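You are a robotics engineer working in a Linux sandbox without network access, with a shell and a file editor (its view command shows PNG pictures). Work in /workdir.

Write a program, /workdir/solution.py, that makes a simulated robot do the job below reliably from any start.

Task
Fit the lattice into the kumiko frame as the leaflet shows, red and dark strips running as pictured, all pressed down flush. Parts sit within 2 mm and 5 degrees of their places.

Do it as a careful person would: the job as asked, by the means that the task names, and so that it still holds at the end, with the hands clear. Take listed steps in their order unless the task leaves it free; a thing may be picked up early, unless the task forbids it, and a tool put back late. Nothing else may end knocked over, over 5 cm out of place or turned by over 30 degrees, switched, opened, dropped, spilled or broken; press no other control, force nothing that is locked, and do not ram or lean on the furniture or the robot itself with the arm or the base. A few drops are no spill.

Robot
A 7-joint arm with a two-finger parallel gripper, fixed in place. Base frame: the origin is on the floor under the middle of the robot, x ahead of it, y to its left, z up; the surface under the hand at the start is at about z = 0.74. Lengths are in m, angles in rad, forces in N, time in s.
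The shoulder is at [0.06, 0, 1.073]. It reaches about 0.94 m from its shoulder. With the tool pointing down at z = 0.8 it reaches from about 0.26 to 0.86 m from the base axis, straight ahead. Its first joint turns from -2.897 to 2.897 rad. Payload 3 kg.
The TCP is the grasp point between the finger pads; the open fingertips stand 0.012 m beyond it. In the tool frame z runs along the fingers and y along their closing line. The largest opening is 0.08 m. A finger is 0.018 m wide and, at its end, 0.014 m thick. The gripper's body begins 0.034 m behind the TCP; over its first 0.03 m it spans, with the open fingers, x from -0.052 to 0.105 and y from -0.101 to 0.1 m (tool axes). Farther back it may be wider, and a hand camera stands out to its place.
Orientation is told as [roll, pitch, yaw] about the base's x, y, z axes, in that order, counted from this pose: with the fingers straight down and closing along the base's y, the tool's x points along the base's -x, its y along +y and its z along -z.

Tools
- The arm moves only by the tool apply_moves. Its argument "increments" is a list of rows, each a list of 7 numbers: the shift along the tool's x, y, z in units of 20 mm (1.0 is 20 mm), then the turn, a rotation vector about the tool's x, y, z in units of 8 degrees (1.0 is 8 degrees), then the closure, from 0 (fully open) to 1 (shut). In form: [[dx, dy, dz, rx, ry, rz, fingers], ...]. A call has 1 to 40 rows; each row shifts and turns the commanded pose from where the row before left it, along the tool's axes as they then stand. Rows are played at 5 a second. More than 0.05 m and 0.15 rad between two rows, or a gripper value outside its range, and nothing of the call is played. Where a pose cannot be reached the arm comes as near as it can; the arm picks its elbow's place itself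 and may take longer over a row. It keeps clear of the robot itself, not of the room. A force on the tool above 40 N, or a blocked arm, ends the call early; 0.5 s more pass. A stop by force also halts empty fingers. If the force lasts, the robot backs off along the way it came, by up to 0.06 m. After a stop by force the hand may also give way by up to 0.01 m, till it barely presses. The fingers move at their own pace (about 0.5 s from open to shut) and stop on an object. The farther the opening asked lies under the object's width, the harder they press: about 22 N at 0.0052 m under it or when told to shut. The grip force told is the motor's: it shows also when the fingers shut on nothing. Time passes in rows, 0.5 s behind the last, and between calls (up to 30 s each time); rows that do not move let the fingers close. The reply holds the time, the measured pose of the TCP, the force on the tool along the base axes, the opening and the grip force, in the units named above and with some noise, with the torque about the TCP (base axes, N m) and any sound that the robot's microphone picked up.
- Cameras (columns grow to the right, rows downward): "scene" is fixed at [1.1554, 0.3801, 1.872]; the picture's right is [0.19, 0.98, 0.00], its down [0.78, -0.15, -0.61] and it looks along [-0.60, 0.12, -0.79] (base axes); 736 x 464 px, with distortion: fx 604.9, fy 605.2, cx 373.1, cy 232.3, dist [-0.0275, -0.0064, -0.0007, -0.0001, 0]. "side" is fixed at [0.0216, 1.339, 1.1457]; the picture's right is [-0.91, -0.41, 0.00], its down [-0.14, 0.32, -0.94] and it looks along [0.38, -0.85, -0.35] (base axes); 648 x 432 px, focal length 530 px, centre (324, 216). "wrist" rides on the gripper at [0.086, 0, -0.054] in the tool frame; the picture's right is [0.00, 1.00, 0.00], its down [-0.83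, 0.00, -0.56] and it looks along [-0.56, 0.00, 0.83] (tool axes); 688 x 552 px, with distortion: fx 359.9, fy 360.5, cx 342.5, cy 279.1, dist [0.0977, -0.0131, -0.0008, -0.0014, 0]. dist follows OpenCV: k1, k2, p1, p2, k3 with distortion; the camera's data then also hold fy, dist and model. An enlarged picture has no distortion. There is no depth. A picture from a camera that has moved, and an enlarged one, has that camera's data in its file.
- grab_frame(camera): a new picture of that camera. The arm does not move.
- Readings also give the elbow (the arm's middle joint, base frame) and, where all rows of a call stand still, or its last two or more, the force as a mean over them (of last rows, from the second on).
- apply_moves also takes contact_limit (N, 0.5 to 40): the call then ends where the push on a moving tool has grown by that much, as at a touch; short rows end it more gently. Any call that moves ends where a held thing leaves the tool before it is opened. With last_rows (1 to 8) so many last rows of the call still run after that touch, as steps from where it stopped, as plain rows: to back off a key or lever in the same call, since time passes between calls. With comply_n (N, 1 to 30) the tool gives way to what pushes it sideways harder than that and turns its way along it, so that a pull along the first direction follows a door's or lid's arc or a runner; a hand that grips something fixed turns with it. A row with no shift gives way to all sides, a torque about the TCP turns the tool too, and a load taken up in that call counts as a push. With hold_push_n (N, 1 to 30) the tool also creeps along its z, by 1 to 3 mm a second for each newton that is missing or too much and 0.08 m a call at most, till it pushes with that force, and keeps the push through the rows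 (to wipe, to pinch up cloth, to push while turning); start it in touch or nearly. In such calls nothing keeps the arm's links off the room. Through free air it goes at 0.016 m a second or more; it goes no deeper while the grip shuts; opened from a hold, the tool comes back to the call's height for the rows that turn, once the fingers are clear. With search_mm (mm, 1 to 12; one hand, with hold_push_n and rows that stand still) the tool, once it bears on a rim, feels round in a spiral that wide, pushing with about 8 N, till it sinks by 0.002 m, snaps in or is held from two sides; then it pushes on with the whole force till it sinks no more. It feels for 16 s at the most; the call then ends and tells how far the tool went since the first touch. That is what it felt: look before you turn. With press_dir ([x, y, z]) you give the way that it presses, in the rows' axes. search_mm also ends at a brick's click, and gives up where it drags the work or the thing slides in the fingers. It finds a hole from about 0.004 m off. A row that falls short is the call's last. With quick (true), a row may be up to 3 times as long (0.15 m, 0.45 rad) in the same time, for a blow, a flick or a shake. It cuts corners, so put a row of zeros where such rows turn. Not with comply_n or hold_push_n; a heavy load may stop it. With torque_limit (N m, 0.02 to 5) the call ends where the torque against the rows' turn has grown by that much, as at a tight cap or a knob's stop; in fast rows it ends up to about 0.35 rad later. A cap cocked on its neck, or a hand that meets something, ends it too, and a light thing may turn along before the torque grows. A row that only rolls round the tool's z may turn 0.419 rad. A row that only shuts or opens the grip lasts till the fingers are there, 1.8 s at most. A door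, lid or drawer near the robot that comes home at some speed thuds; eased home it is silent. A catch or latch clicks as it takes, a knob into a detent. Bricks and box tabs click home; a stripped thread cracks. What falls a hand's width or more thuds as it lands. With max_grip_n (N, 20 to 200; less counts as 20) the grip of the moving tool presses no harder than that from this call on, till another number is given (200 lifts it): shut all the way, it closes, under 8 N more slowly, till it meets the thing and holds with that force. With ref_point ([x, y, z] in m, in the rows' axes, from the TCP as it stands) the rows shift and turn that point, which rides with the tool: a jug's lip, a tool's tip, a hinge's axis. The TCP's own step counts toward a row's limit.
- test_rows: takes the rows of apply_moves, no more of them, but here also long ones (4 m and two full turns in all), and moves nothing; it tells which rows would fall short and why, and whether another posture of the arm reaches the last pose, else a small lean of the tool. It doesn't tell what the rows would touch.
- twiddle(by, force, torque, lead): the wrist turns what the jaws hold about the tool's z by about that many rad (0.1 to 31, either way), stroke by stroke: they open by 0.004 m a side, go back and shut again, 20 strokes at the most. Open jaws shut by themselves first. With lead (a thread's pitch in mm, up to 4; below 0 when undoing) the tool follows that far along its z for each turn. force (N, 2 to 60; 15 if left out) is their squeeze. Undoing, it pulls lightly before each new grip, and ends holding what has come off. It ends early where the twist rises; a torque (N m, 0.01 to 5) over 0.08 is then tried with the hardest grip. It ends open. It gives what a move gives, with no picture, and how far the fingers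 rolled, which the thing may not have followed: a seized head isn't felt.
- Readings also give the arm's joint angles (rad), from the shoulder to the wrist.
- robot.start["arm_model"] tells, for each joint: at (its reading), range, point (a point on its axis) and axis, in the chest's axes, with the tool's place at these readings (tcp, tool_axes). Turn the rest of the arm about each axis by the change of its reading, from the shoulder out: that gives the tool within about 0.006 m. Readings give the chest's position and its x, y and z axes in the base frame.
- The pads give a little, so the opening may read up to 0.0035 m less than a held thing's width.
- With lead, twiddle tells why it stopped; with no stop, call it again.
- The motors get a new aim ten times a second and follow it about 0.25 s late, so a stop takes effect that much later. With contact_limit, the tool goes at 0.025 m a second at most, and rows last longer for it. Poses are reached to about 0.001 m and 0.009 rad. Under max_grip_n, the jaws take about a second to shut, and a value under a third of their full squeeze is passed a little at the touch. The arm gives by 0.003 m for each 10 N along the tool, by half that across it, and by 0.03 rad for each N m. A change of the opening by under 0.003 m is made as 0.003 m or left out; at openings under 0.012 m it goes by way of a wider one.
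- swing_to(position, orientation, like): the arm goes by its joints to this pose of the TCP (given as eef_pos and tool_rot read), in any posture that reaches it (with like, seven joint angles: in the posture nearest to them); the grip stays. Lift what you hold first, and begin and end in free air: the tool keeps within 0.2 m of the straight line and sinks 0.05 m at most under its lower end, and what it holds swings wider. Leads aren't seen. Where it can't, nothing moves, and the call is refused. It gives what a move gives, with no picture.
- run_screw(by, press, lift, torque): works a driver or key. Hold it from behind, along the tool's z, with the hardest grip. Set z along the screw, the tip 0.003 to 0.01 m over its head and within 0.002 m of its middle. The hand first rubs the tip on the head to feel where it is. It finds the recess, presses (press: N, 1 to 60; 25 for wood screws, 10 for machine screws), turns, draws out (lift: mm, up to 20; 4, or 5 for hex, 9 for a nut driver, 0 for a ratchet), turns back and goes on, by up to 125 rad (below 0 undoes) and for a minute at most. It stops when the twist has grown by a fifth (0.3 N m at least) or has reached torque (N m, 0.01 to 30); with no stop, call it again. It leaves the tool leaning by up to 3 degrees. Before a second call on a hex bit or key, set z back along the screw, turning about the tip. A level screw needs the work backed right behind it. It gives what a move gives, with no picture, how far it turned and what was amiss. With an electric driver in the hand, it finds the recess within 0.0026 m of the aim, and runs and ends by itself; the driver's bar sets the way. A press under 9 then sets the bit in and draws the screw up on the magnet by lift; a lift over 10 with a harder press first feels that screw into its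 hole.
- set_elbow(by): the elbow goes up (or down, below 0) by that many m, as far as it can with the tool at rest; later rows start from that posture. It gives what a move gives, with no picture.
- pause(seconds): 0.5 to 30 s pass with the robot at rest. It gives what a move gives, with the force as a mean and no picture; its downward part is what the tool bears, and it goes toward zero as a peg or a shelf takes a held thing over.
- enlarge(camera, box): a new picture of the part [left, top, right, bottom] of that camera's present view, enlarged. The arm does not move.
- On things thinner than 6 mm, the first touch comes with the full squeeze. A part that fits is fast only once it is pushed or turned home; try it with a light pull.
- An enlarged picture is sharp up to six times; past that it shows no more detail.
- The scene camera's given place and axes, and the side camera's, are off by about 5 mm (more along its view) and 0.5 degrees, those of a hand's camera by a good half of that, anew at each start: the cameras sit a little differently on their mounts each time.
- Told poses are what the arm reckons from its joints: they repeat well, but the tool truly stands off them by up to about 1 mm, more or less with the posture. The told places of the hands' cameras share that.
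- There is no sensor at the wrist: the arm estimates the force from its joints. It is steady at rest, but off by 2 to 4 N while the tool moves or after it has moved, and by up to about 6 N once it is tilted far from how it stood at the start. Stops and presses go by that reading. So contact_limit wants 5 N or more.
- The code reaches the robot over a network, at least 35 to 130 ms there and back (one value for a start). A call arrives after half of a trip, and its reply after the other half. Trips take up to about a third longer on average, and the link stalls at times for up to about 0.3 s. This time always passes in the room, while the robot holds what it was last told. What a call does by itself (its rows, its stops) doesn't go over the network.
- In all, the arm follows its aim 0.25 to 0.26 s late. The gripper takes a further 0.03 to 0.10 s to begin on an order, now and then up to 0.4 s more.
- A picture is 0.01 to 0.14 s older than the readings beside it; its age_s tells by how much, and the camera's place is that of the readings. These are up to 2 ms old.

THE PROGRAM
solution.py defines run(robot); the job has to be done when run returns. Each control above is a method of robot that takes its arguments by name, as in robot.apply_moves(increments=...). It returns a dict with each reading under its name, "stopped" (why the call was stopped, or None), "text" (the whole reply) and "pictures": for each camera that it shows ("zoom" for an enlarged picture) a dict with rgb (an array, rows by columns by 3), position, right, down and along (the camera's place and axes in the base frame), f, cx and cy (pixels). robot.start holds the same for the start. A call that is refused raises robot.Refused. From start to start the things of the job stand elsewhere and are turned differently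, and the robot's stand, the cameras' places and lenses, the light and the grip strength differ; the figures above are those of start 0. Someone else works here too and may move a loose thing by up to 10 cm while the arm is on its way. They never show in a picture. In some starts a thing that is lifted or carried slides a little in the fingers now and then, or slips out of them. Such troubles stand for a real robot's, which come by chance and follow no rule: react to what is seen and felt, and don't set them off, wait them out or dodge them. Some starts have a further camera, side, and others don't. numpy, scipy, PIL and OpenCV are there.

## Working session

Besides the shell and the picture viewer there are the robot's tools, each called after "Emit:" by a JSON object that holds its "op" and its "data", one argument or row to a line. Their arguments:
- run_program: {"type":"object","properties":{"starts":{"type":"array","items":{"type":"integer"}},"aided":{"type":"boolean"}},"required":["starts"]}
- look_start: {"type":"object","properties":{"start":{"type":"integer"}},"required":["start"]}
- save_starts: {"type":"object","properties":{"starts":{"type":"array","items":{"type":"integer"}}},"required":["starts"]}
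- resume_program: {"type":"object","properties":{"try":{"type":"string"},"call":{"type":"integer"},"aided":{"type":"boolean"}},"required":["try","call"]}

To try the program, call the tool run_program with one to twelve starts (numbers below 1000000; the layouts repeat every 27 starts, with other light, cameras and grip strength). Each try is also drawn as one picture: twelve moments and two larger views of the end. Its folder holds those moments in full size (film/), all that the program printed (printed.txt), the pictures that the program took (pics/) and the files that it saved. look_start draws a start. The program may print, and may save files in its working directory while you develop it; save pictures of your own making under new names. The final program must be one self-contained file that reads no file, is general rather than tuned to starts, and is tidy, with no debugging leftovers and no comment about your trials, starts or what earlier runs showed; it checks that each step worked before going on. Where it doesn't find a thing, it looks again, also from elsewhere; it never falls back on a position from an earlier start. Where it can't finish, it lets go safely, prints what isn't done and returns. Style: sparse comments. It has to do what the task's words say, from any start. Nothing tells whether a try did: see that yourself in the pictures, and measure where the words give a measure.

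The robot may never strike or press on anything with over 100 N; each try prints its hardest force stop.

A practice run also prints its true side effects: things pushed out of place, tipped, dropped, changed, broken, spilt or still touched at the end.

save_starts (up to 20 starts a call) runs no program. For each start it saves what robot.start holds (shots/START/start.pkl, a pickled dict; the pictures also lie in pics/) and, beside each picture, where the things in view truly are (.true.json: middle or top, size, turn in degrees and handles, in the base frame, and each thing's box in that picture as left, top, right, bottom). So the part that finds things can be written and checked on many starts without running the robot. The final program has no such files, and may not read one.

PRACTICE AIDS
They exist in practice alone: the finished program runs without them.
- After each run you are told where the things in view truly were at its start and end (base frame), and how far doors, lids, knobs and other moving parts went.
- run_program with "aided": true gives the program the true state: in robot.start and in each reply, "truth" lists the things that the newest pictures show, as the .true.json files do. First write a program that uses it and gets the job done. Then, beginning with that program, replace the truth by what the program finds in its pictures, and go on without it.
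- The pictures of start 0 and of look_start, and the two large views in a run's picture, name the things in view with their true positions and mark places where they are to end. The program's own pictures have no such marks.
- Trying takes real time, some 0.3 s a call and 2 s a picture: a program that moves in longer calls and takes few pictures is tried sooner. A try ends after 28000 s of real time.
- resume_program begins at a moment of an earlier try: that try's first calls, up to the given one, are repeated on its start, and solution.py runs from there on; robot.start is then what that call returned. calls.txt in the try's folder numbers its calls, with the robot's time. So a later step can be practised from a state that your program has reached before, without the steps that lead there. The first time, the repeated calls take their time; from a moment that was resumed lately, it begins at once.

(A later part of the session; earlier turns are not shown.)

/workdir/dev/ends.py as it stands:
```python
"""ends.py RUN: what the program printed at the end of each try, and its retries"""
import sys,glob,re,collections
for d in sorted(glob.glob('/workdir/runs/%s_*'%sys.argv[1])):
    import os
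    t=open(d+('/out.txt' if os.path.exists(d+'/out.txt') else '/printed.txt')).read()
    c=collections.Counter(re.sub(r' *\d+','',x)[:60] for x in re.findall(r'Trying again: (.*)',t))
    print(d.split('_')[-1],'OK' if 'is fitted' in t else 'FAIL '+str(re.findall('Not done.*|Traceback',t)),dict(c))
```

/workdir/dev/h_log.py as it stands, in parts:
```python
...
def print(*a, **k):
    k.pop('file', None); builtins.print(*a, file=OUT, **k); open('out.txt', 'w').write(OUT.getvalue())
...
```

View /workdir/runs/039_start160/film.png

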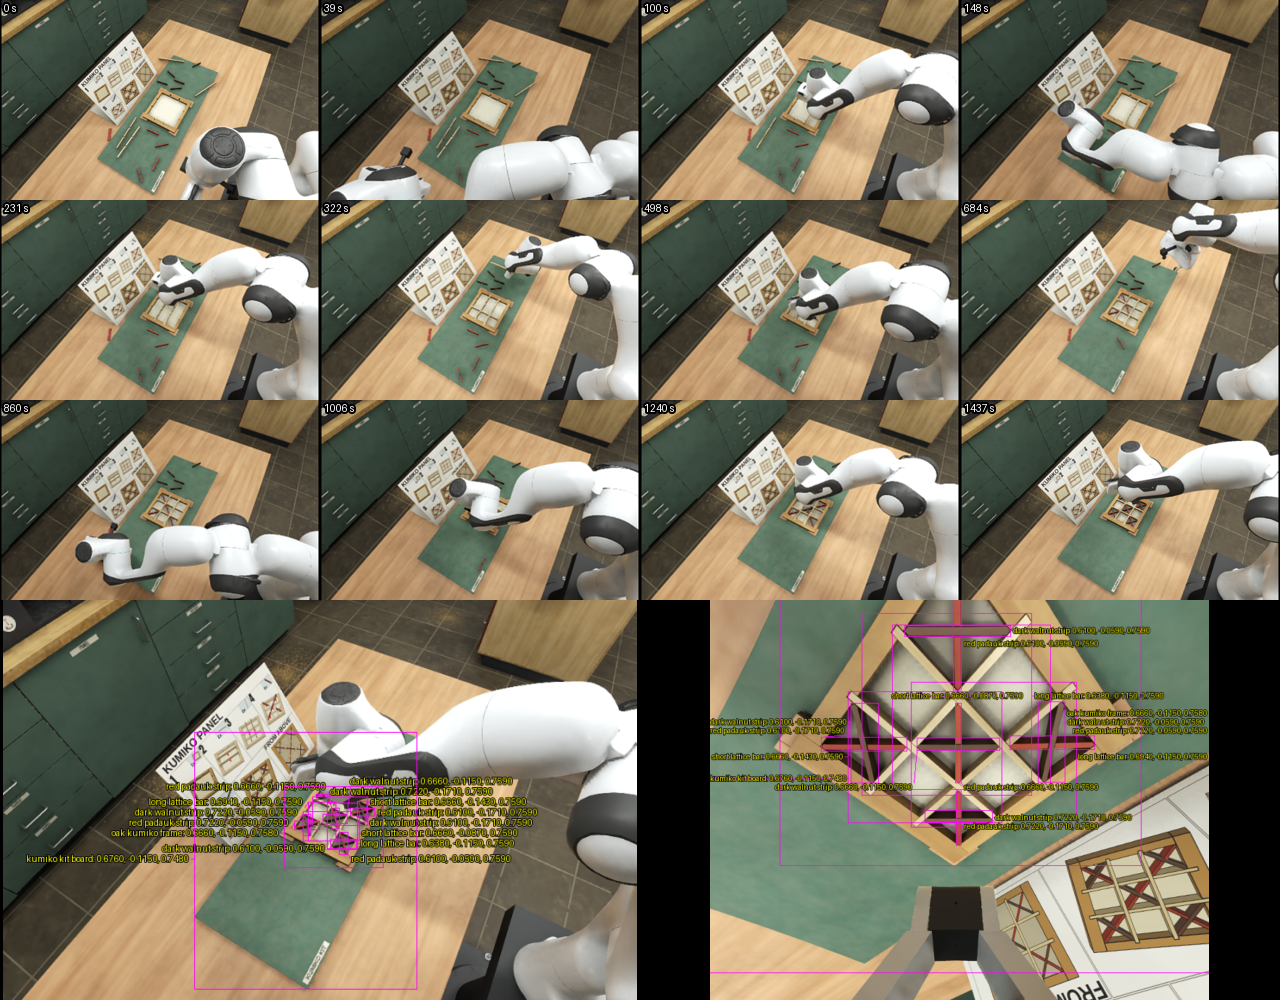

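Emit:
{"op": "run_program", "data": {
  "starts": [163,166,168,171,172,175,178,182,184,188]
}}

```text
start 163: the program ran to its end; ended at 1150 s after 805 calls; force stops 0; side effects: none; picture: runs/040_start163/film.png
truly, at the start (base frame, m): long lattice bar middle [0.507, 0.257, 0.756], turned 144.0 degrees; short lattice bar middle [0.207, 0.589, 0.756], turned 134.0 degrees; long lattice bar middle [0.605, 0.264, 0.756], turned 138.0 degrees; short lattice bar middle [0.237, 0.619, 0.756], turned 136.0 degrees; red padauk strip middle [0.642, 0.281, 0.756], turned 131.0 degrees; dark walnut strip middle [0.33, 0.548, 0.756], turned 72.0 degrees; red padauk strip middle [0.633, 0.34, 0.756], turned -58.0 degrees; dark walnut strip middle [0.295, 0.472, 0.756], turned 15.0 degrees; red padauk strip middle [0.714, 0.205, 0.756], turned -147.0 degrees; dark walnut strip middle [0.11, 0.6, 0.754], turned 34.0 degrees; red padauk strip middle [0.778, 0.288, 0.756], turned -2.0 degrees; dark walnut strip middle [0.26, 0.747, 0.756], turned 168.0 degrees; red padauk strip middle [0.774, 0.379, 0.756], turned 126.0 degrees; dark walnut strip middle [0.365, 0.807, 0.756], turned -2.0 degrees; kumiko leaflet middle [0.273, 0.294, 0.873], turned 135.0 degrees
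truly, at the end (base frame, m): long lattice bar middle [0.455, 0.476, 0.759], turned 135.0 degrees; short lattice bar middle [0.455, 0.515, 0.759], turned 45.0 degrees; long lattice bar middle [0.494, 0.515, 0.759], turned 135.0 degrees; short lattice bar middle [0.494, 0.476, 0.759], turned 45.0 degrees; red padauk strip middle [0.395, 0.496, 0.759], turned 180.0 degrees; dark walnut strip middle [0.395, 0.496, 0.759], turned 90.0 degrees; red padauk strip middle [0.474, 0.496, 0.759], turned 0.0 degrees; dark walnut strip middle [0.475, 0.417, 0.759], turned -1.0 degrees; red padauk strip middle [0.554, 0.496, 0.759], turned -1.0 degrees; dark walnut strip middle [0.474, 0.575, 0.759], turned 180.0 degrees; red padauk strip middle [0.475, 0.416, 0.759], turned 90.0 degrees; dark walnut strip middle [0.474, 0.496, 0.759], turned 90.0 degrees; red padauk strip middle [0.475, 0.575, 0.759], turned 90.0 degrees; dark walnut strip middle [0.554, 0.496, 0.759], turned -90.0 degrees; oak kumiko frame middle [0.474, 0.496, 0.758], turned 135.0 degrees; kumiko kit board middle [0.467, 0.488, 0.748], turned 135.0 degrees
The lattice is fitted and pressed flush.

start 166: the program ran to its end; ended at 1499 s after 982 calls; force stops 2, the hardest at 40 N; side effects: none; picture: runs/040_start166/film.png
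truly, at the start (base frame, m): long lattice bar middle [0.828, 0.068, 0.756], turned -93.0 degrees; short lattice bar middle [0.613, -0.34, 0.756], turned 90.0 degrees; long lattice bar middle [0.79, -0.034, 0.756], turned 91.0 degrees; short lattice bar middle [0.745, -0.32, 0.756], turned -89.0 degrees; red padauk strip middle [0.847, 0.237, 0.754], turned 178.0 degrees; dark walnut strip middle [0.846, -0.308, 0.749], turned 137.0 degrees; red padauk strip middle [0.685, 0.223, 0.756], turned 109.0 degrees; dark walnut strip middle [0.524, -0.285, 0.756], turned 129.0 degrees; red padauk strip middle [0.639, 0.303, 0.756], turned -156.0 degrees; dark walnut strip middle [0.531, -0.346, 0.756], turned -166.0 degrees; red padauk strip middle [0.555, 0.159, 0.756], turned 93.0 degrees; dark walnut strip middle [0.715, -0.388, 0.756], turned 94.0 degrees; red padauk strip middle [0.529, 0.169, 0.756], turned 86.0 degrees; dark walnut strip middle [0.716, -0.444, 0.756], turned 171.0 degrees
truly, at the end (base frame, m): long lattice bar middle [0.694, -0.065, 0.759], turned 90.0 degrees; short lattice bar middle [0.666, -0.037, 0.759], turned 0.0 degrees; long lattice bar middle [0.638, -0.065, 0.759], turned 90.0 degrees; short lattice bar middle [0.666, -0.093, 0.759], turned 180.0 degrees; red padauk strip middle [0.61, -0.121, 0.759], turned -135.0 degrees; dark walnut strip middle [0.61, -0.121, 0.759], turned 135.0 degrees; red padauk strip middle [0.61, -0.009, 0.759], turned -45.0 degrees; dark walnut strip middle [0.722, -0.121, 0.759], turned -135.0 degrees; red padauk strip middle [0.722, -0.01, 0.759], turned -135.0 degrees; dark walnut strip middle [0.61, -0.009, 0.759], turned -135.0 degrees; red padauk strip middle [0.722, -0.121, 0.759], turned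 -45.0 degrees; dark walnut strip middle [0.666, -0.065, 0.759], turned 45.0 degrees; red padauk strip middle [0.666, -0.065, 0.759], turned -45.0 degrees; dark walnut strip middle [0.722, -0.01, 0.759], turned 135.0 degrees; oak kumiko frame middle [0.666, -0.065, 0.758], turned -90.0 degrees; kumiko kit board middle [0.675, -0.065, 0.748], turned -90.0 degrees
The lattice is fitted and pressed flush.

start 168: the program ran to its end; ended at 1134 s after 791 calls; force stops 0; side effects: none; picture: runs/040_start168/film.png
truly, at the start (base frame, m): long lattice bar middle [0.837, 0.24, 0.756], turned -89.0 degrees; short lattice bar middle [0.728, -0.27, 0.756], turned 79.0 degrees; long lattice bar middle [0.875, -0.057, 0.756], turned 86.0 degrees; short lattice bar middle [0.795, -0.27, 0.756], turned -89.0 degrees; red padauk strip middle [0.762, 0.187, 0.756], turned -75.0 degrees; dark walnut strip middle [0.863, -0.313, 0.756], turned 92.0 degrees; red padauk strip middle [0.836, 0.074, 0.756], turned -94.0 degrees; dark walnut strip middle [0.684, -0.396, 0.756], turned -163.0 degrees; red padauk strip middle [0.657, 0.125, 0.756], turned 31.0 degrees; dark walnut strip middle [0.655, -0.179, 0.756], turned 169.0 degrees; red padauk strip middle [0.648, 0.256, 0.756], turned 1.0 degrees; dark walnut strip middle [0.627, -0.288, 0.756], turned 170.0 degrees; red padauk strip middle [0.607, 0.211, 0.756], turned -56.0 degrees; dark walnut strip middle [0.601, -0.241, 0.756], turned -33.0 degrees
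truly, at the end (base frame, m): long lattice bar middle [0.744, -0.016, 0.759], turned -90.0 degrees; short lattice bar middle [0.716, -0.043, 0.759], turned 0.0 degrees; long lattice bar middle [0.688, -0.016, 0.759], turned 90.0 degrees; short lattice bar middle [0.716, 0.012, 0.759], turned 180.0 degrees; red padauk strip middle [0.716, -0.016, 0.759], turned 135.0 degrees; dark walnut strip middle [0.66, -0.072, 0.759], turned -45.0 degrees; red padauk strip middle [0.66, -0.072, 0.759], turned -135.0 degrees; dark walnut strip middle [0.66, 0.041, 0.759], turned -135.0 degrees; red padauk strip middle [0.772, -0.071, 0.759], turned -45.0 degrees; dark walnut strip middle [0.772, 0.04, 0.759], turned -45.0 degrees; red padauk strip middle [0.66, 0.041, 0.759], turned 135.0 degrees; dark walnut strip middle [0.716, -0.015, 0.759], turned -135.0 degrees; red padauk strip middle [0.772, 0.04, 0.759], turned -135.0 degrees; dark walnut strip middle [0.772, -0.071, 0.759], turned 45.0 degrees; oak kumiko frame middle [0.716, -0.016, 0.758], turned -90.0 degrees; kumiko kit board middle [0.725, -0.015, 0.748], turned -90.0 degrees
The lattice is fitted and pressed flush.

start 171: the program ran to its end; ended at 1444 s after 994 calls; force stops 0; side effects: none; picture: runs/040_start171/film.png
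truly, at the start (base frame, m): long lattice bar middle [0.541, 0.152, 0.755], turned -121.0 degrees; short lattice bar middle [0.207, 0.589, 0.756], turned 134.0 degrees; long lattice bar middle [0.598, 0.258, 0.756], turned 133.0 degrees; short lattice bar middle [0.172, 0.699, 0.756], turned 138.0 degrees; red padauk strip middle [0.505, 0.277, 0.756], turned 101.0 degrees; dark walnut strip middle [0.349, 0.588, 0.756], turned 75.0 degrees; red padauk strip middle [0.417, 0.332, 0.756], turned -57.0 degrees; dark walnut strip middle [0.39, 0.675, 0.756], turned 100.0 degrees; red padauk strip middle [0.691, 0.341, 0.756], turned 0.0 degrees; dark walnut strip middle [0.219, 0.783, 0.756], turned -14.0 degrees; red padauk strip middle [0.769, 0.235, 0.756], turned -119.0 degrees; dark walnut strip middle [0.365, 0.802, 0.756], turned 138.0 degrees; red padauk strip middle [0.639, 0.409, 0.756], turned -40.0 degrees; dark walnut strip middle [0.098, 0.612, 0.742], turned -48.0 degrees; kumiko leaflet middle [0.255, 0.303, 0.873], turned 135.0 degrees; oak kumiko frame middle [0.474, 0.495, 0.758], turned 135.0 degrees
truly, at the end (base frame, m): long lattice bar middle [0.454, 0.476, 0.759], turned -45.0 degrees; short lattice bar middle [0.455, 0.515, 0.759], turned 45.0 degrees; long lattice bar middle [0.494, 0.515, 0.759], turned -45.0 degrees; short lattice bar middle [0.494, 0.476, 0.759], turned 45.0 degrees; red padauk strip middle [0.554, 0.496, 0.759], turned 180.0 degrees; dark walnut strip middle [0.474, 0.496, 0.759], turned 90.0 degrees; red padauk strip middle [0.474, 0.575, 0.759], turned -90.0 degrees; dark walnut strip middle [0.395, 0.496, 0.759], turned 90.0 degrees; red padauk strip middle [0.474, 0.496, 0.759], turned 180.0 degrees; dark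 walnut strip middle [0.554, 0.496, 0.759], turned -90.0 degrees; red padauk strip middle [0.395, 0.496, 0.759], turned 0.0 degrees; dark walnut strip middle [0.474, 0.416, 0.759], turned 180.0 degrees; red padauk strip middle [0.474, 0.417, 0.759], turned -90.0 degrees; dark walnut strip middle [0.474, 0.575, 0.759], turned 180.0 degrees; oak kumiko frame middle [0.474, 0.496, 0.758], turned 135.0 degrees; kumiko kit board middle [0.467, 0.488, 0.748], turned 135.0 degrees
Trying again: stopped on the way: stopped in row 7: the held thing left the tool; the commanded pose is now the measured one.
The lattice is fitted and pressed flush.

start 172: the program ran to its end; ended at 1308 s after 879 calls; force stops 1, the hardest at 40 N; side effects: none; picture: runs/040_start172/film.png
truly, at the start (base frame, m): long lattice bar middle [0.787, 0.19, 0.756], turned -89.0 degrees; short lattice bar middle [0.787, -0.32, 0.756], turned -91.0 degrees; long lattice bar middle [0.745, 0.19, 0.756], turned -91.0 degrees; short lattice bar middle [0.745, -0.32, 0.756], turned -89.0 degrees; red padauk strip middle [0.823, 0.106, 0.756], turned 98.0 degrees; dark walnut strip middle [0.666, -0.228, 0.756], turned -86.0 degrees; red padauk strip middle [0.69, 0.235, 0.756], turned -96.0 degrees; dark walnut strip middle [0.849, -0.364, 0.742], turned -83.0 degrees; red padauk strip middle [0.503, -0.09, 0.747], turned 96.0 degrees; dark walnut strip middle [0.533, -0.392, 0.756], turned 179.0 degrees; red padauk strip middle [0.542, 0.207, 0.756], turned 103.0 degrees; dark walnut strip middle [0.677, -0.354, 0.756], turned 27.0 degrees; red padauk strip middle [0.699, 0.314, 0.756], turned 157.0 degrees; dark walnut strip middle [0.549, -0.304, 0.756], turned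 26.0 degrees; oak kumiko frame middle [0.665, -0.065, 0.758], turned -90.0 degrees; kumiko kit board middle [0.675, -0.065, 0.748], turned -90.0 degrees
truly, at the end (base frame, m): long lattice bar middle [0.694, -0.065, 0.759], turned -90.0 degrees; short lattice bar middle [0.666, -0.093, 0.759], turned 180.0 degrees; long lattice bar middle [0.638, -0.065, 0.759], turned -90.0 degrees; short lattice bar middle [0.666, -0.037, 0.759], turned 180.0 degrees; red padauk strip middle [0.61, -0.121, 0.759], turned 45.0 degrees; dark walnut strip middle [0.722, -0.121, 0.759], turned -135.0 degrees; red padauk strip middle [0.722, -0.009, 0.759], turned -135.0 degrees; dark walnut strip middle [0.61, -0.121, 0.759], turned 135.0 degrees; red padauk strip middle [0.61, -0.009, 0.759], turned -45.0 degrees; dark walnut strip middle [0.61, -0.009, 0.759], turned -135.0 degrees; red padauk strip middle [0.666, -0.065, 0.759], turned -45.0 degrees; dark walnut strip middle [0.666, -0.065, 0.759], turned 45.0 degrees; red padauk strip middle [0.722, -0.121, 0.759], turned -45.0 degrees; dark walnut strip middle [0.722, -0.009, 0.759], turned -45.0 degrees; oak kumiko frame middle [0.666, -0.065, 0.758], turned -90.0 degrees; kumiko kit board middle [0.676, -0.065, 0.748], turned -90.0 degrees
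Trying again: the part did not touch the frame.
The lattice is fitted and pressed flush.

start 175: the program ran to its end; ended at 1179 s after 816 calls; force stops 1, the hardest at 40 N; side effects: none; picture: runs/040_start175/film.png
truly, at the start (base frame, m): long lattice bar middle [0.568, 0.228, 0.756], turned 136.0 degrees; short lattice bar middle [0.135, 0.639, 0.756], turned 117.0 degrees; long lattice bar middle [0.598, 0.258, 0.756], turned 134.0 degrees; short lattice bar middle [0.225, 0.628, 0.756], turned 127.0 degrees; red padauk strip middle [0.686, 0.288, 0.756], turned 35.0 degrees; dark walnut strip middle [0.336, 0.586, 0.756], turned 122.0 degrees; red padauk strip middle [0.474, 0.3, 0.756], turned 55.0 degrees; dark walnut strip middle [0.331, 0.653, 0.756], turned -79.0 degrees; red padauk strip middle [0.626, 0.407, 0.756], turned 84.0 degrees; dark walnut strip middle [0.207, 0.756, 0.756], turned -95.0 degrees; red padauk strip middle [0.775, 0.429, 0.742], turned -59.0 degrees; dark walnut strip middle [0.291, 0.808, 0.756], turned 9.0 degrees; red padauk strip middle [0.713, 0.183, 0.756], turned -106.0 degrees; dark walnut strip middle [0.392, 0.728, 0.756], turned -7.0 degrees; kumiko leaflet middle [0.26, 0.303, 0.873], turned 136.0 degrees
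truly, at the end (base frame, m): long lattice bar middle [0.454, 0.476, 0.759], turned 135.0 degrees; short lattice bar middle [0.454, 0.516, 0.759], turned 45.0 degrees; long lattice bar middle [0.494, 0.516, 0.759], turned 135.0 degrees; short lattice bar middle [0.494, 0.476, 0.759], turned 45.0 degrees; red padauk strip middle [0.474, 0.417, 0.759], turned 90.0 degrees; dark walnut strip middle [0.474, 0.417, 0.759], turned 180.0 degrees; red padauk strip middle [0.474, 0.496, 0.759], turned 0.0 degrees; dark walnut strip middle [0.474, 0.496, 0.759], turned -90.0 degrees; red padauk strip middle [0.395, 0.496, 0.759], turned -180.0 degrees; dark walnut strip middle [0.395, 0.496, 0.759], turned -90.0 degrees; red padauk strip middle [0.474, 0.575, 0.759], turned -90.0 degrees; dark walnut strip middle [0.553, 0.496, 0.759], turned -90.0 degrees; red padauk strip middle [0.553, 0.496, 0.759], turned 0.0 degrees; dark walnut strip middle [0.474, 0.575, 0.759], turned 0.0 degrees; oak kumiko frame middle [0.474, 0.496, 0.758], turned 135.0 degrees; kumiko kit board middle [0.467, 0.488, 0.748], turned 135.0 degrees
The lattice is fitted and pressed flush.

start 178: the program ran to its end; ended at 1395 s after 949 calls; force stops 0; side effects: none; picture: runs/040_start178/film.png
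truly, at the start (base frame, m): long lattice bar middle [0.837, 0.19, 0.756], turned -89.0 degrees; short lattice bar middle [0.832, -0.409, 0.756], turned -84.0 degrees; long lattice bar middle [0.795, 0.19, 0.756], turned -92.0 degrees; short lattice bar middle [0.788, -0.279, 0.756], turned 81.0 degrees; red padauk strip middle [0.898, 0.175, 0.749], turned 33.0 degrees; dark walnut strip middle [0.874, -0.296, 0.756], turned 105.0 degrees; red padauk strip middle [0.707, 0.09, 0.756], turned 80.0 degrees; dark walnut strip middle [0.685, -0.363, 0.756], turned 4.0 degrees; red padauk strip middle [0.633, 0.159, 0.756], turned 139.0 degrees; dark walnut strip middle [0.546, -0.35, 0.748], turned -137.0 degrees; red padauk strip middle [0.69, 0.334, 0.756], turned 10.0 degrees; dark walnut strip middle [0.67, -0.398, 0.756], turned 18.0 degrees; red padauk strip middle [0.568, 0.056, 0.756], turned -39.0 degrees; dark walnut strip middle [0.606, -0.268, 0.756], turned -64.0 degrees
truly, at the end (base frame, m): long lattice bar middle [0.744, -0.066, 0.759], turned -90.0 degrees; short lattice bar middle [0.716, -0.093, 0.759], turned 180.0 degrees; long lattice bar middle [0.688, -0.066, 0.759], turned -90.0 degrees; short lattice bar middle [0.716, -0.038, 0.759], turned 0.0 degrees; red padauk strip middle [0.66, -0.121, 0.759], turned 45.0 degrees; dark walnut strip middle [0.66, -0.009, 0.759], turned -135.0 degrees; red padauk strip middle [0.716, -0.065, 0.759], turned -45.0 degrees; dark walnut strip middle [0.772, -0.01, 0.759], turned -45.0 degrees; red padauk strip middle [0.66, -0.01, 0.759], turned -45.0 degrees; dark walnut strip middle [0.66, -0.121, 0.759], turned 135.0 degrees; red padauk strip middle [0.772, -0.01, 0.759], turned 45.0 degrees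; dark walnut strip middle [0.716, -0.065, 0.759], turned 45.0 degrees; red padauk strip middle [0.772, -0.121, 0.759], turned 135.0 degrees; dark walnut strip middle [0.772, -0.121, 0.759], turned 45.0 degrees; oak kumiko frame middle [0.716, -0.066, 0.758], turned -90.0 degrees; kumiko kit board middle [0.725, -0.065, 0.748], turned -90.0 degrees
The lattice is fitted and pressed flush.

start 182: the program ran to its end; ended at 1248 s after 844 calls; force stops 2, the hardest at 40 N; side effects: none; picture: runs/040_start182/film.png
truly, at the start (base frame, m): long lattice bar middle [0.787, 0.19, 0.756], turned -89.0 degrees; short lattice bar middle [0.748, -0.446, 0.756], turned 166.0 degrees; long lattice bar middle [0.745, 0.19, 0.756], turned -92.0 degrees; short lattice bar middle [0.745, -0.32, 0.756], turned -89.0 degrees; red padauk strip middle [0.709, 0.105, 0.756], turned -107.0 degrees; dark walnut strip middle [0.804, -0.263, 0.756], turned 81.0 degrees; red padauk strip middle [0.848, 0.202, 0.742], turned -98.0 degrees; dark walnut strip middle [0.833, -0.167, 0.756], turned -85.0 degrees; red padauk strip middle [0.611, 0.31, 0.756], turned -46.0 degrees; dark walnut strip middle [0.528, -0.363, 0.756], turned 36.0 degrees; red padauk strip middle [0.562, 0.23, 0.756], turned 8.0 degrees; dark walnut strip middle [0.799, -0.345, 0.756], turned -18.0 degrees; red padauk strip middle [0.553, 0.156, 0.756], turned -133.0 degrees; dark walnut strip middle [0.604, -0.209, 0.756], turned 23.0 degrees
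truly, at the end (base frame, m): long lattice bar middle [0.638, -0.065, 0.759], turned 90.0 degrees; short lattice bar middle [0.666, -0.093, 0.759], turned 180.0 degrees; long lattice bar middle [0.694, -0.065, 0.759], turned -90.0 degrees; short lattice bar middle [0.666, -0.037, 0.759], turned 0.0 degrees; red padauk strip middle [0.666, -0.065, 0.759], turned 135.0 degrees; dark walnut strip middle [0.61, -0.009, 0.759], turned 45.0 degrees; red padauk strip middle [0.61, -0.121, 0.759], turned -135.0 degrees; dark walnut strip middle [0.61, -0.121, 0.759], turned 135.0 degrees; red padauk strip middle [0.722, -0.009, 0.759], turned -135.0 degrees; dark walnut strip middle [0.722, -0.121, 0.759], turned 45.0 degrees; red padauk strip middle [0.722, -0.121, 0.759], turned -45.0 degrees; dark walnut strip middle [0.722, -0.009, 0.759], turned -45.0 degrees; red padauk strip middle [0.61, -0.009, 0.759], turned 135.0 degrees; dark walnut strip middle [0.666, -0.065, 0.759], turned 45.0 degrees; oak kumiko frame middle [0.666, -0.065, 0.758], turned -90.0 degrees; kumiko kit board middle [0.675, -0.065, 0.748], turned -90.0 degrees
The lattice is fitted and pressed flush.

start 184: the program ran to its end; ended at 1340 s after 890 calls; force stops 1, the hardest at 40 N; side effects: none; picture: runs/040_start184/film.png
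truly, at the start (base frame, m): long lattice bar middle [0.852, 0.187, 0.755], turned -22.0 degrees; short lattice bar middle [0.711, -0.31, 0.756], turned 179.0 degrees; long lattice bar middle [0.745, 0.14, 0.756], turned -91.0 degrees; short lattice bar middle [0.643, -0.238, 0.756], turned 178.0 degrees; red padauk strip middle [0.67, 0.011, 0.756], turned 2.0 degrees; dark walnut strip middle [0.497, -0.389, 0.748], turned -56.0 degrees; red padauk strip middle [0.652, 0.053, 0.756], turned -12.0 degrees; dark walnut strip middle [0.724, -0.37, 0.756], turned 120.0 degrees; red padauk strip middle [0.56, 0.037, 0.756], turned 140.0 degrees; dark walnut strip middle [0.653, -0.503, 0.756], turned 72.0 degrees; red padauk strip middle [0.701, 0.282, 0.756], turned -58.0 degrees; dark walnut strip middle [0.661, -0.415, 0.756], turned -33.0 degrees; red padauk strip middle [0.621, 0.186, 0.756], turned -76.0 degrees; dark walnut strip middle [0.582, -0.387, 0.756], turned 78.0 degrees; oak kumiko frame middle [0.665, -0.115, 0.758], turned -90.0 degrees; kumiko kit board middle [0.675, -0.115, 0.748], turned -90.0 degrees
truly, at the end (base frame, m): long lattice bar middle [0.694, -0.115, 0.759], turned 90.0 degrees; short lattice bar middle [0.666, -0.087, 0.759], turned -180.0 degrees; long lattice bar middle [0.638, -0.115, 0.759], turned -90.0 degrees; short lattice bar middle [0.666, -0.143, 0.759], turned -180.0 degrees; red padauk strip middle [0.61, -0.171, 0.759], turned 45.0 degrees; dark walnut strip middle [0.61, -0.171, 0.759], turned -45.0 degrees; red padauk strip middle [0.666, -0.115, 0.759], turned -45.0 degrees; dark walnut strip middle [0.722, -0.171, 0.759], turned -135.0 degrees; red padauk strip middle [0.61, -0.059, 0.759], turned 135.0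 degrees; dark walnut strip middle [0.722, -0.059, 0.759], turned -45.0 degrees; red padauk strip middle [0.722, -0.059, 0.759], turned -135.0 degrees; dark walnut strip middle [0.61, -0.059, 0.759], turned 45.0 degrees; red padauk strip middle [0.722, -0.171, 0.759], turned 135.0 degrees; dark walnut strip middle [0.666, -0.115, 0.759], turned 45.0 degrees; oak kumiko frame middle [0.666, -0.115, 0.758], turned -90.0 degrees; kumiko kit board middle [0.675, -0.115, 0.748], turned -90.0 degrees
Trying again: stopped on the way: stopped in row 3: the held thing left the tool; the commanded pose is now the measured one.
The lattice is fitted and pressed flush.

start 188: the program ran to its end; ended at 1467 s after 973 calls; force stops 0; side effects: none; picture: runs/040_start188/film.png
truly, at the start (base frame, m): long lattice bar middle [0.571, 0.136, 0.749], turned -61.0 degrees; short lattice bar middle [0.161, 0.604, 0.756], turned -107.0 degrees; long lattice bar middle [0.598, 0.258, 0.756], turned 133.0 degrees; short lattice bar middle [0.181, 0.765, 0.756], turned -123.0 degrees; red padauk strip middle [0.402, 0.385, 0.756], turned -60.0 degrees; dark walnut strip middle [0.413, 0.732, 0.756], turned -23.0 degrees; red padauk strip middle [0.499, 0.281, 0.756], turned 101.0 degrees; dark walnut strip middle [0.36, 0.802, 0.756], turned -10.0 degrees; red padauk strip middle [0.601, 0.402, 0.756], turned -39.0 degrees; dark walnut strip middle [0.316, 0.542, 0.756], turned 72.0 degrees; red padauk strip middle [0.752, 0.276, 0.756], turned 96.0 degrees; dark walnut strip middle [0.299, 0.781, 0.756], turned -7.0 degrees; red padauk strip middle [0.69, 0.411, 0.756], turned 70.0 degrees; dark walnut strip middle [0.221, 0.698, 0.756], turned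 -36.0 degrees; kumiko leaflet middle [0.261, 0.295, 0.873], turned 135.0 degrees; oak kumiko frame middle [0.474, 0.495, 0.758], turned 135.0 degrees
truly, at the end (base frame, m): long lattice bar middle [0.454, 0.476, 0.759], turned -45.0 degrees; short lattice bar middle [0.455, 0.515, 0.759], turned 45.0 degrees; long lattice bar middle [0.494, 0.516, 0.759], turned 135.0 degrees; short lattice bar middle [0.494, 0.476, 0.759], turned -135.0 degrees; red padauk strip middle [0.553, 0.496, 0.759], turned 0.0 degrees; dark walnut strip middle [0.553, 0.496, 0.759], turned -90.0 degrees; red padauk strip middle [0.475, 0.575, 0.759], turned 90.0 degrees; dark walnut strip middle [0.475, 0.575, 0.759], turned 0.0 degrees; red padauk strip middle [0.474, 0.417, 0.759], turned -90.0 degrees; dark walnut strip middle [0.395, 0.496, 0.759], turned 90.0 degrees; red padauk strip middle [0.474, 0.496, 0.759], turned 180.0 degrees; dark walnut strip middle [0.474, 0.417, 0.759], turned 0.0 degrees; red padauk strip middle [0.395, 0.496, 0.759], turned 180.0 degrees; dark walnut strip middle [0.474, 0.496, 0.759], turned -90.0 degrees; oak kumiko frame middle [0.474, 0.496, 0.758], turned 135.0 degrees; kumiko kit board middle [0.467, 0.488, 0.748], turned 135.0 degrees
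Trying again: the long bar is not in the fingers.
The lattice is fitted and pressed flush.
```

```bash
cd /workdir; python3 dev/ends.py 040
cmp solution.py runs/040_start188/solution.py && echo same-as-run
head -5 runs/040_start171/calls.txt | cut -c1-250
echo; grep -il 'thud' runs/0{38,39,40}_*/calls.txt runs/0{38,39,40}_*/printed.txt
echo ---; for d in runs/0{38,39,40}_*; do echo -n "$d left:"; grep -c 'left the tool' $d/calls.txt | tr '\n' ' '; echo; done
echo ---; grep -nE 'open\(|truth|imwrite|np\.save|pickle|\bstart [0-9]|trial|earlier run' solution.py; echo ---; grep -n '#' solution.py | cut -c1-160
```

```text
start163 OK {}
start166 OK {}
start168 OK {}
start171 OK {'stopped on the way: stopped in row: the held thing left the ': 1}
start172 OK {'the part did not touch the frame.': 1}
start175 OK {}
start178 OK {}
start182 OK {}
start184 OK {'stopped on the way: stopped in row: the held thing left the ': 1}
start188 OK {'the long bar is not in the fingers.': 1}
same-as-run
1 1.0 s apply_moves
2 2.0 s apply_moves
3 2.1 s grab_frame
4 11.0 s apply_moves
5 11.1 s grab_frame

---
runs/038_start135 left:0 
runs/038_start137 left:0 
runs/038_start138 left:0 
runs/038_start140 left:0 
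runs/038_start142 left:0 
runs/038_start143 left:0 
runs/039_start146 left:0 
runs/039_start147 left:0 
runs/039_start149 left:0 
runs/039_start150 left:0 
runs/039_start152 left:0 
runs/039_start153 left:0 
runs/039_start154 left:0 
runs/039_start156 left:0 
runs/039_start158 left:0 
runs/039_start159 left:0 
runs/039_start160 left:0 
runs/040_start163 left:0 
runs/040_start166 left:0 
runs/040_start168 left:0 
runs/040_start171 left:0 
runs/040_start172 left:0 
runs/040_start175 left:0 
runs/040_start178 left:0 
runs/040_start182 left:0 
runs/040_start184 left:0 
runs/040_start188 left:0 
---
---
1157:        lowest = 0.03 + (0.35 * load[1][0] if load else 0)  # a part may swing down in the fingers
```

```bash
cd /workdir; python3 - <<'EOF'
import glob, cv2, numpy as np
out=[]
for d in ['runs/040_start184','runs/040_start182','runs/040_start188','runs/040_start175']:
    f=sorted(glob.glob(d+'/pics/*_wrist.png'),key=lambda s:int(s.split('/')[-1].split('_')[0]))[-1]
    print(f); out.append(cv2.imread(f))
out=[cv2.resize(o,(688,552)) for o in out]
cv2.imwrite('/tmp/a.png',np.vstack([np.hstack(out[:2]),np.hstack(out[2:])]))
EOF
```

```text
runs/040_start184/pics/928_wrist.png
runs/040_start182/pics/880_wrist.png
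runs/040_start188/pics/1004_wrist.png
runs/040_start175/pics/845_wrist.png
```

View /tmp/a.png

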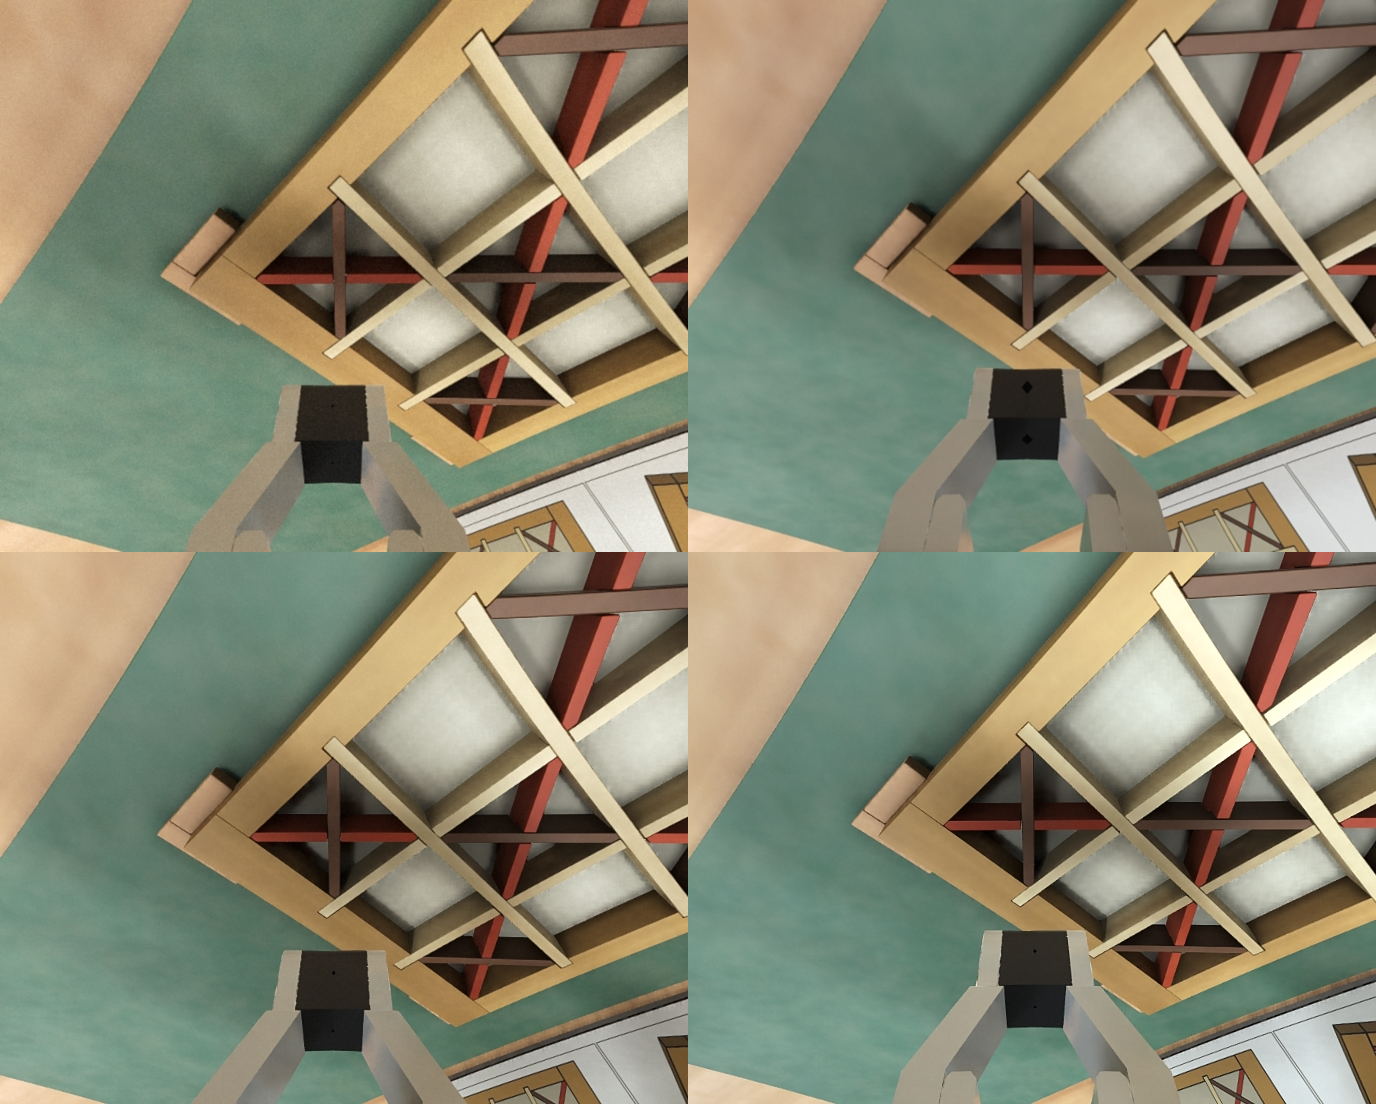

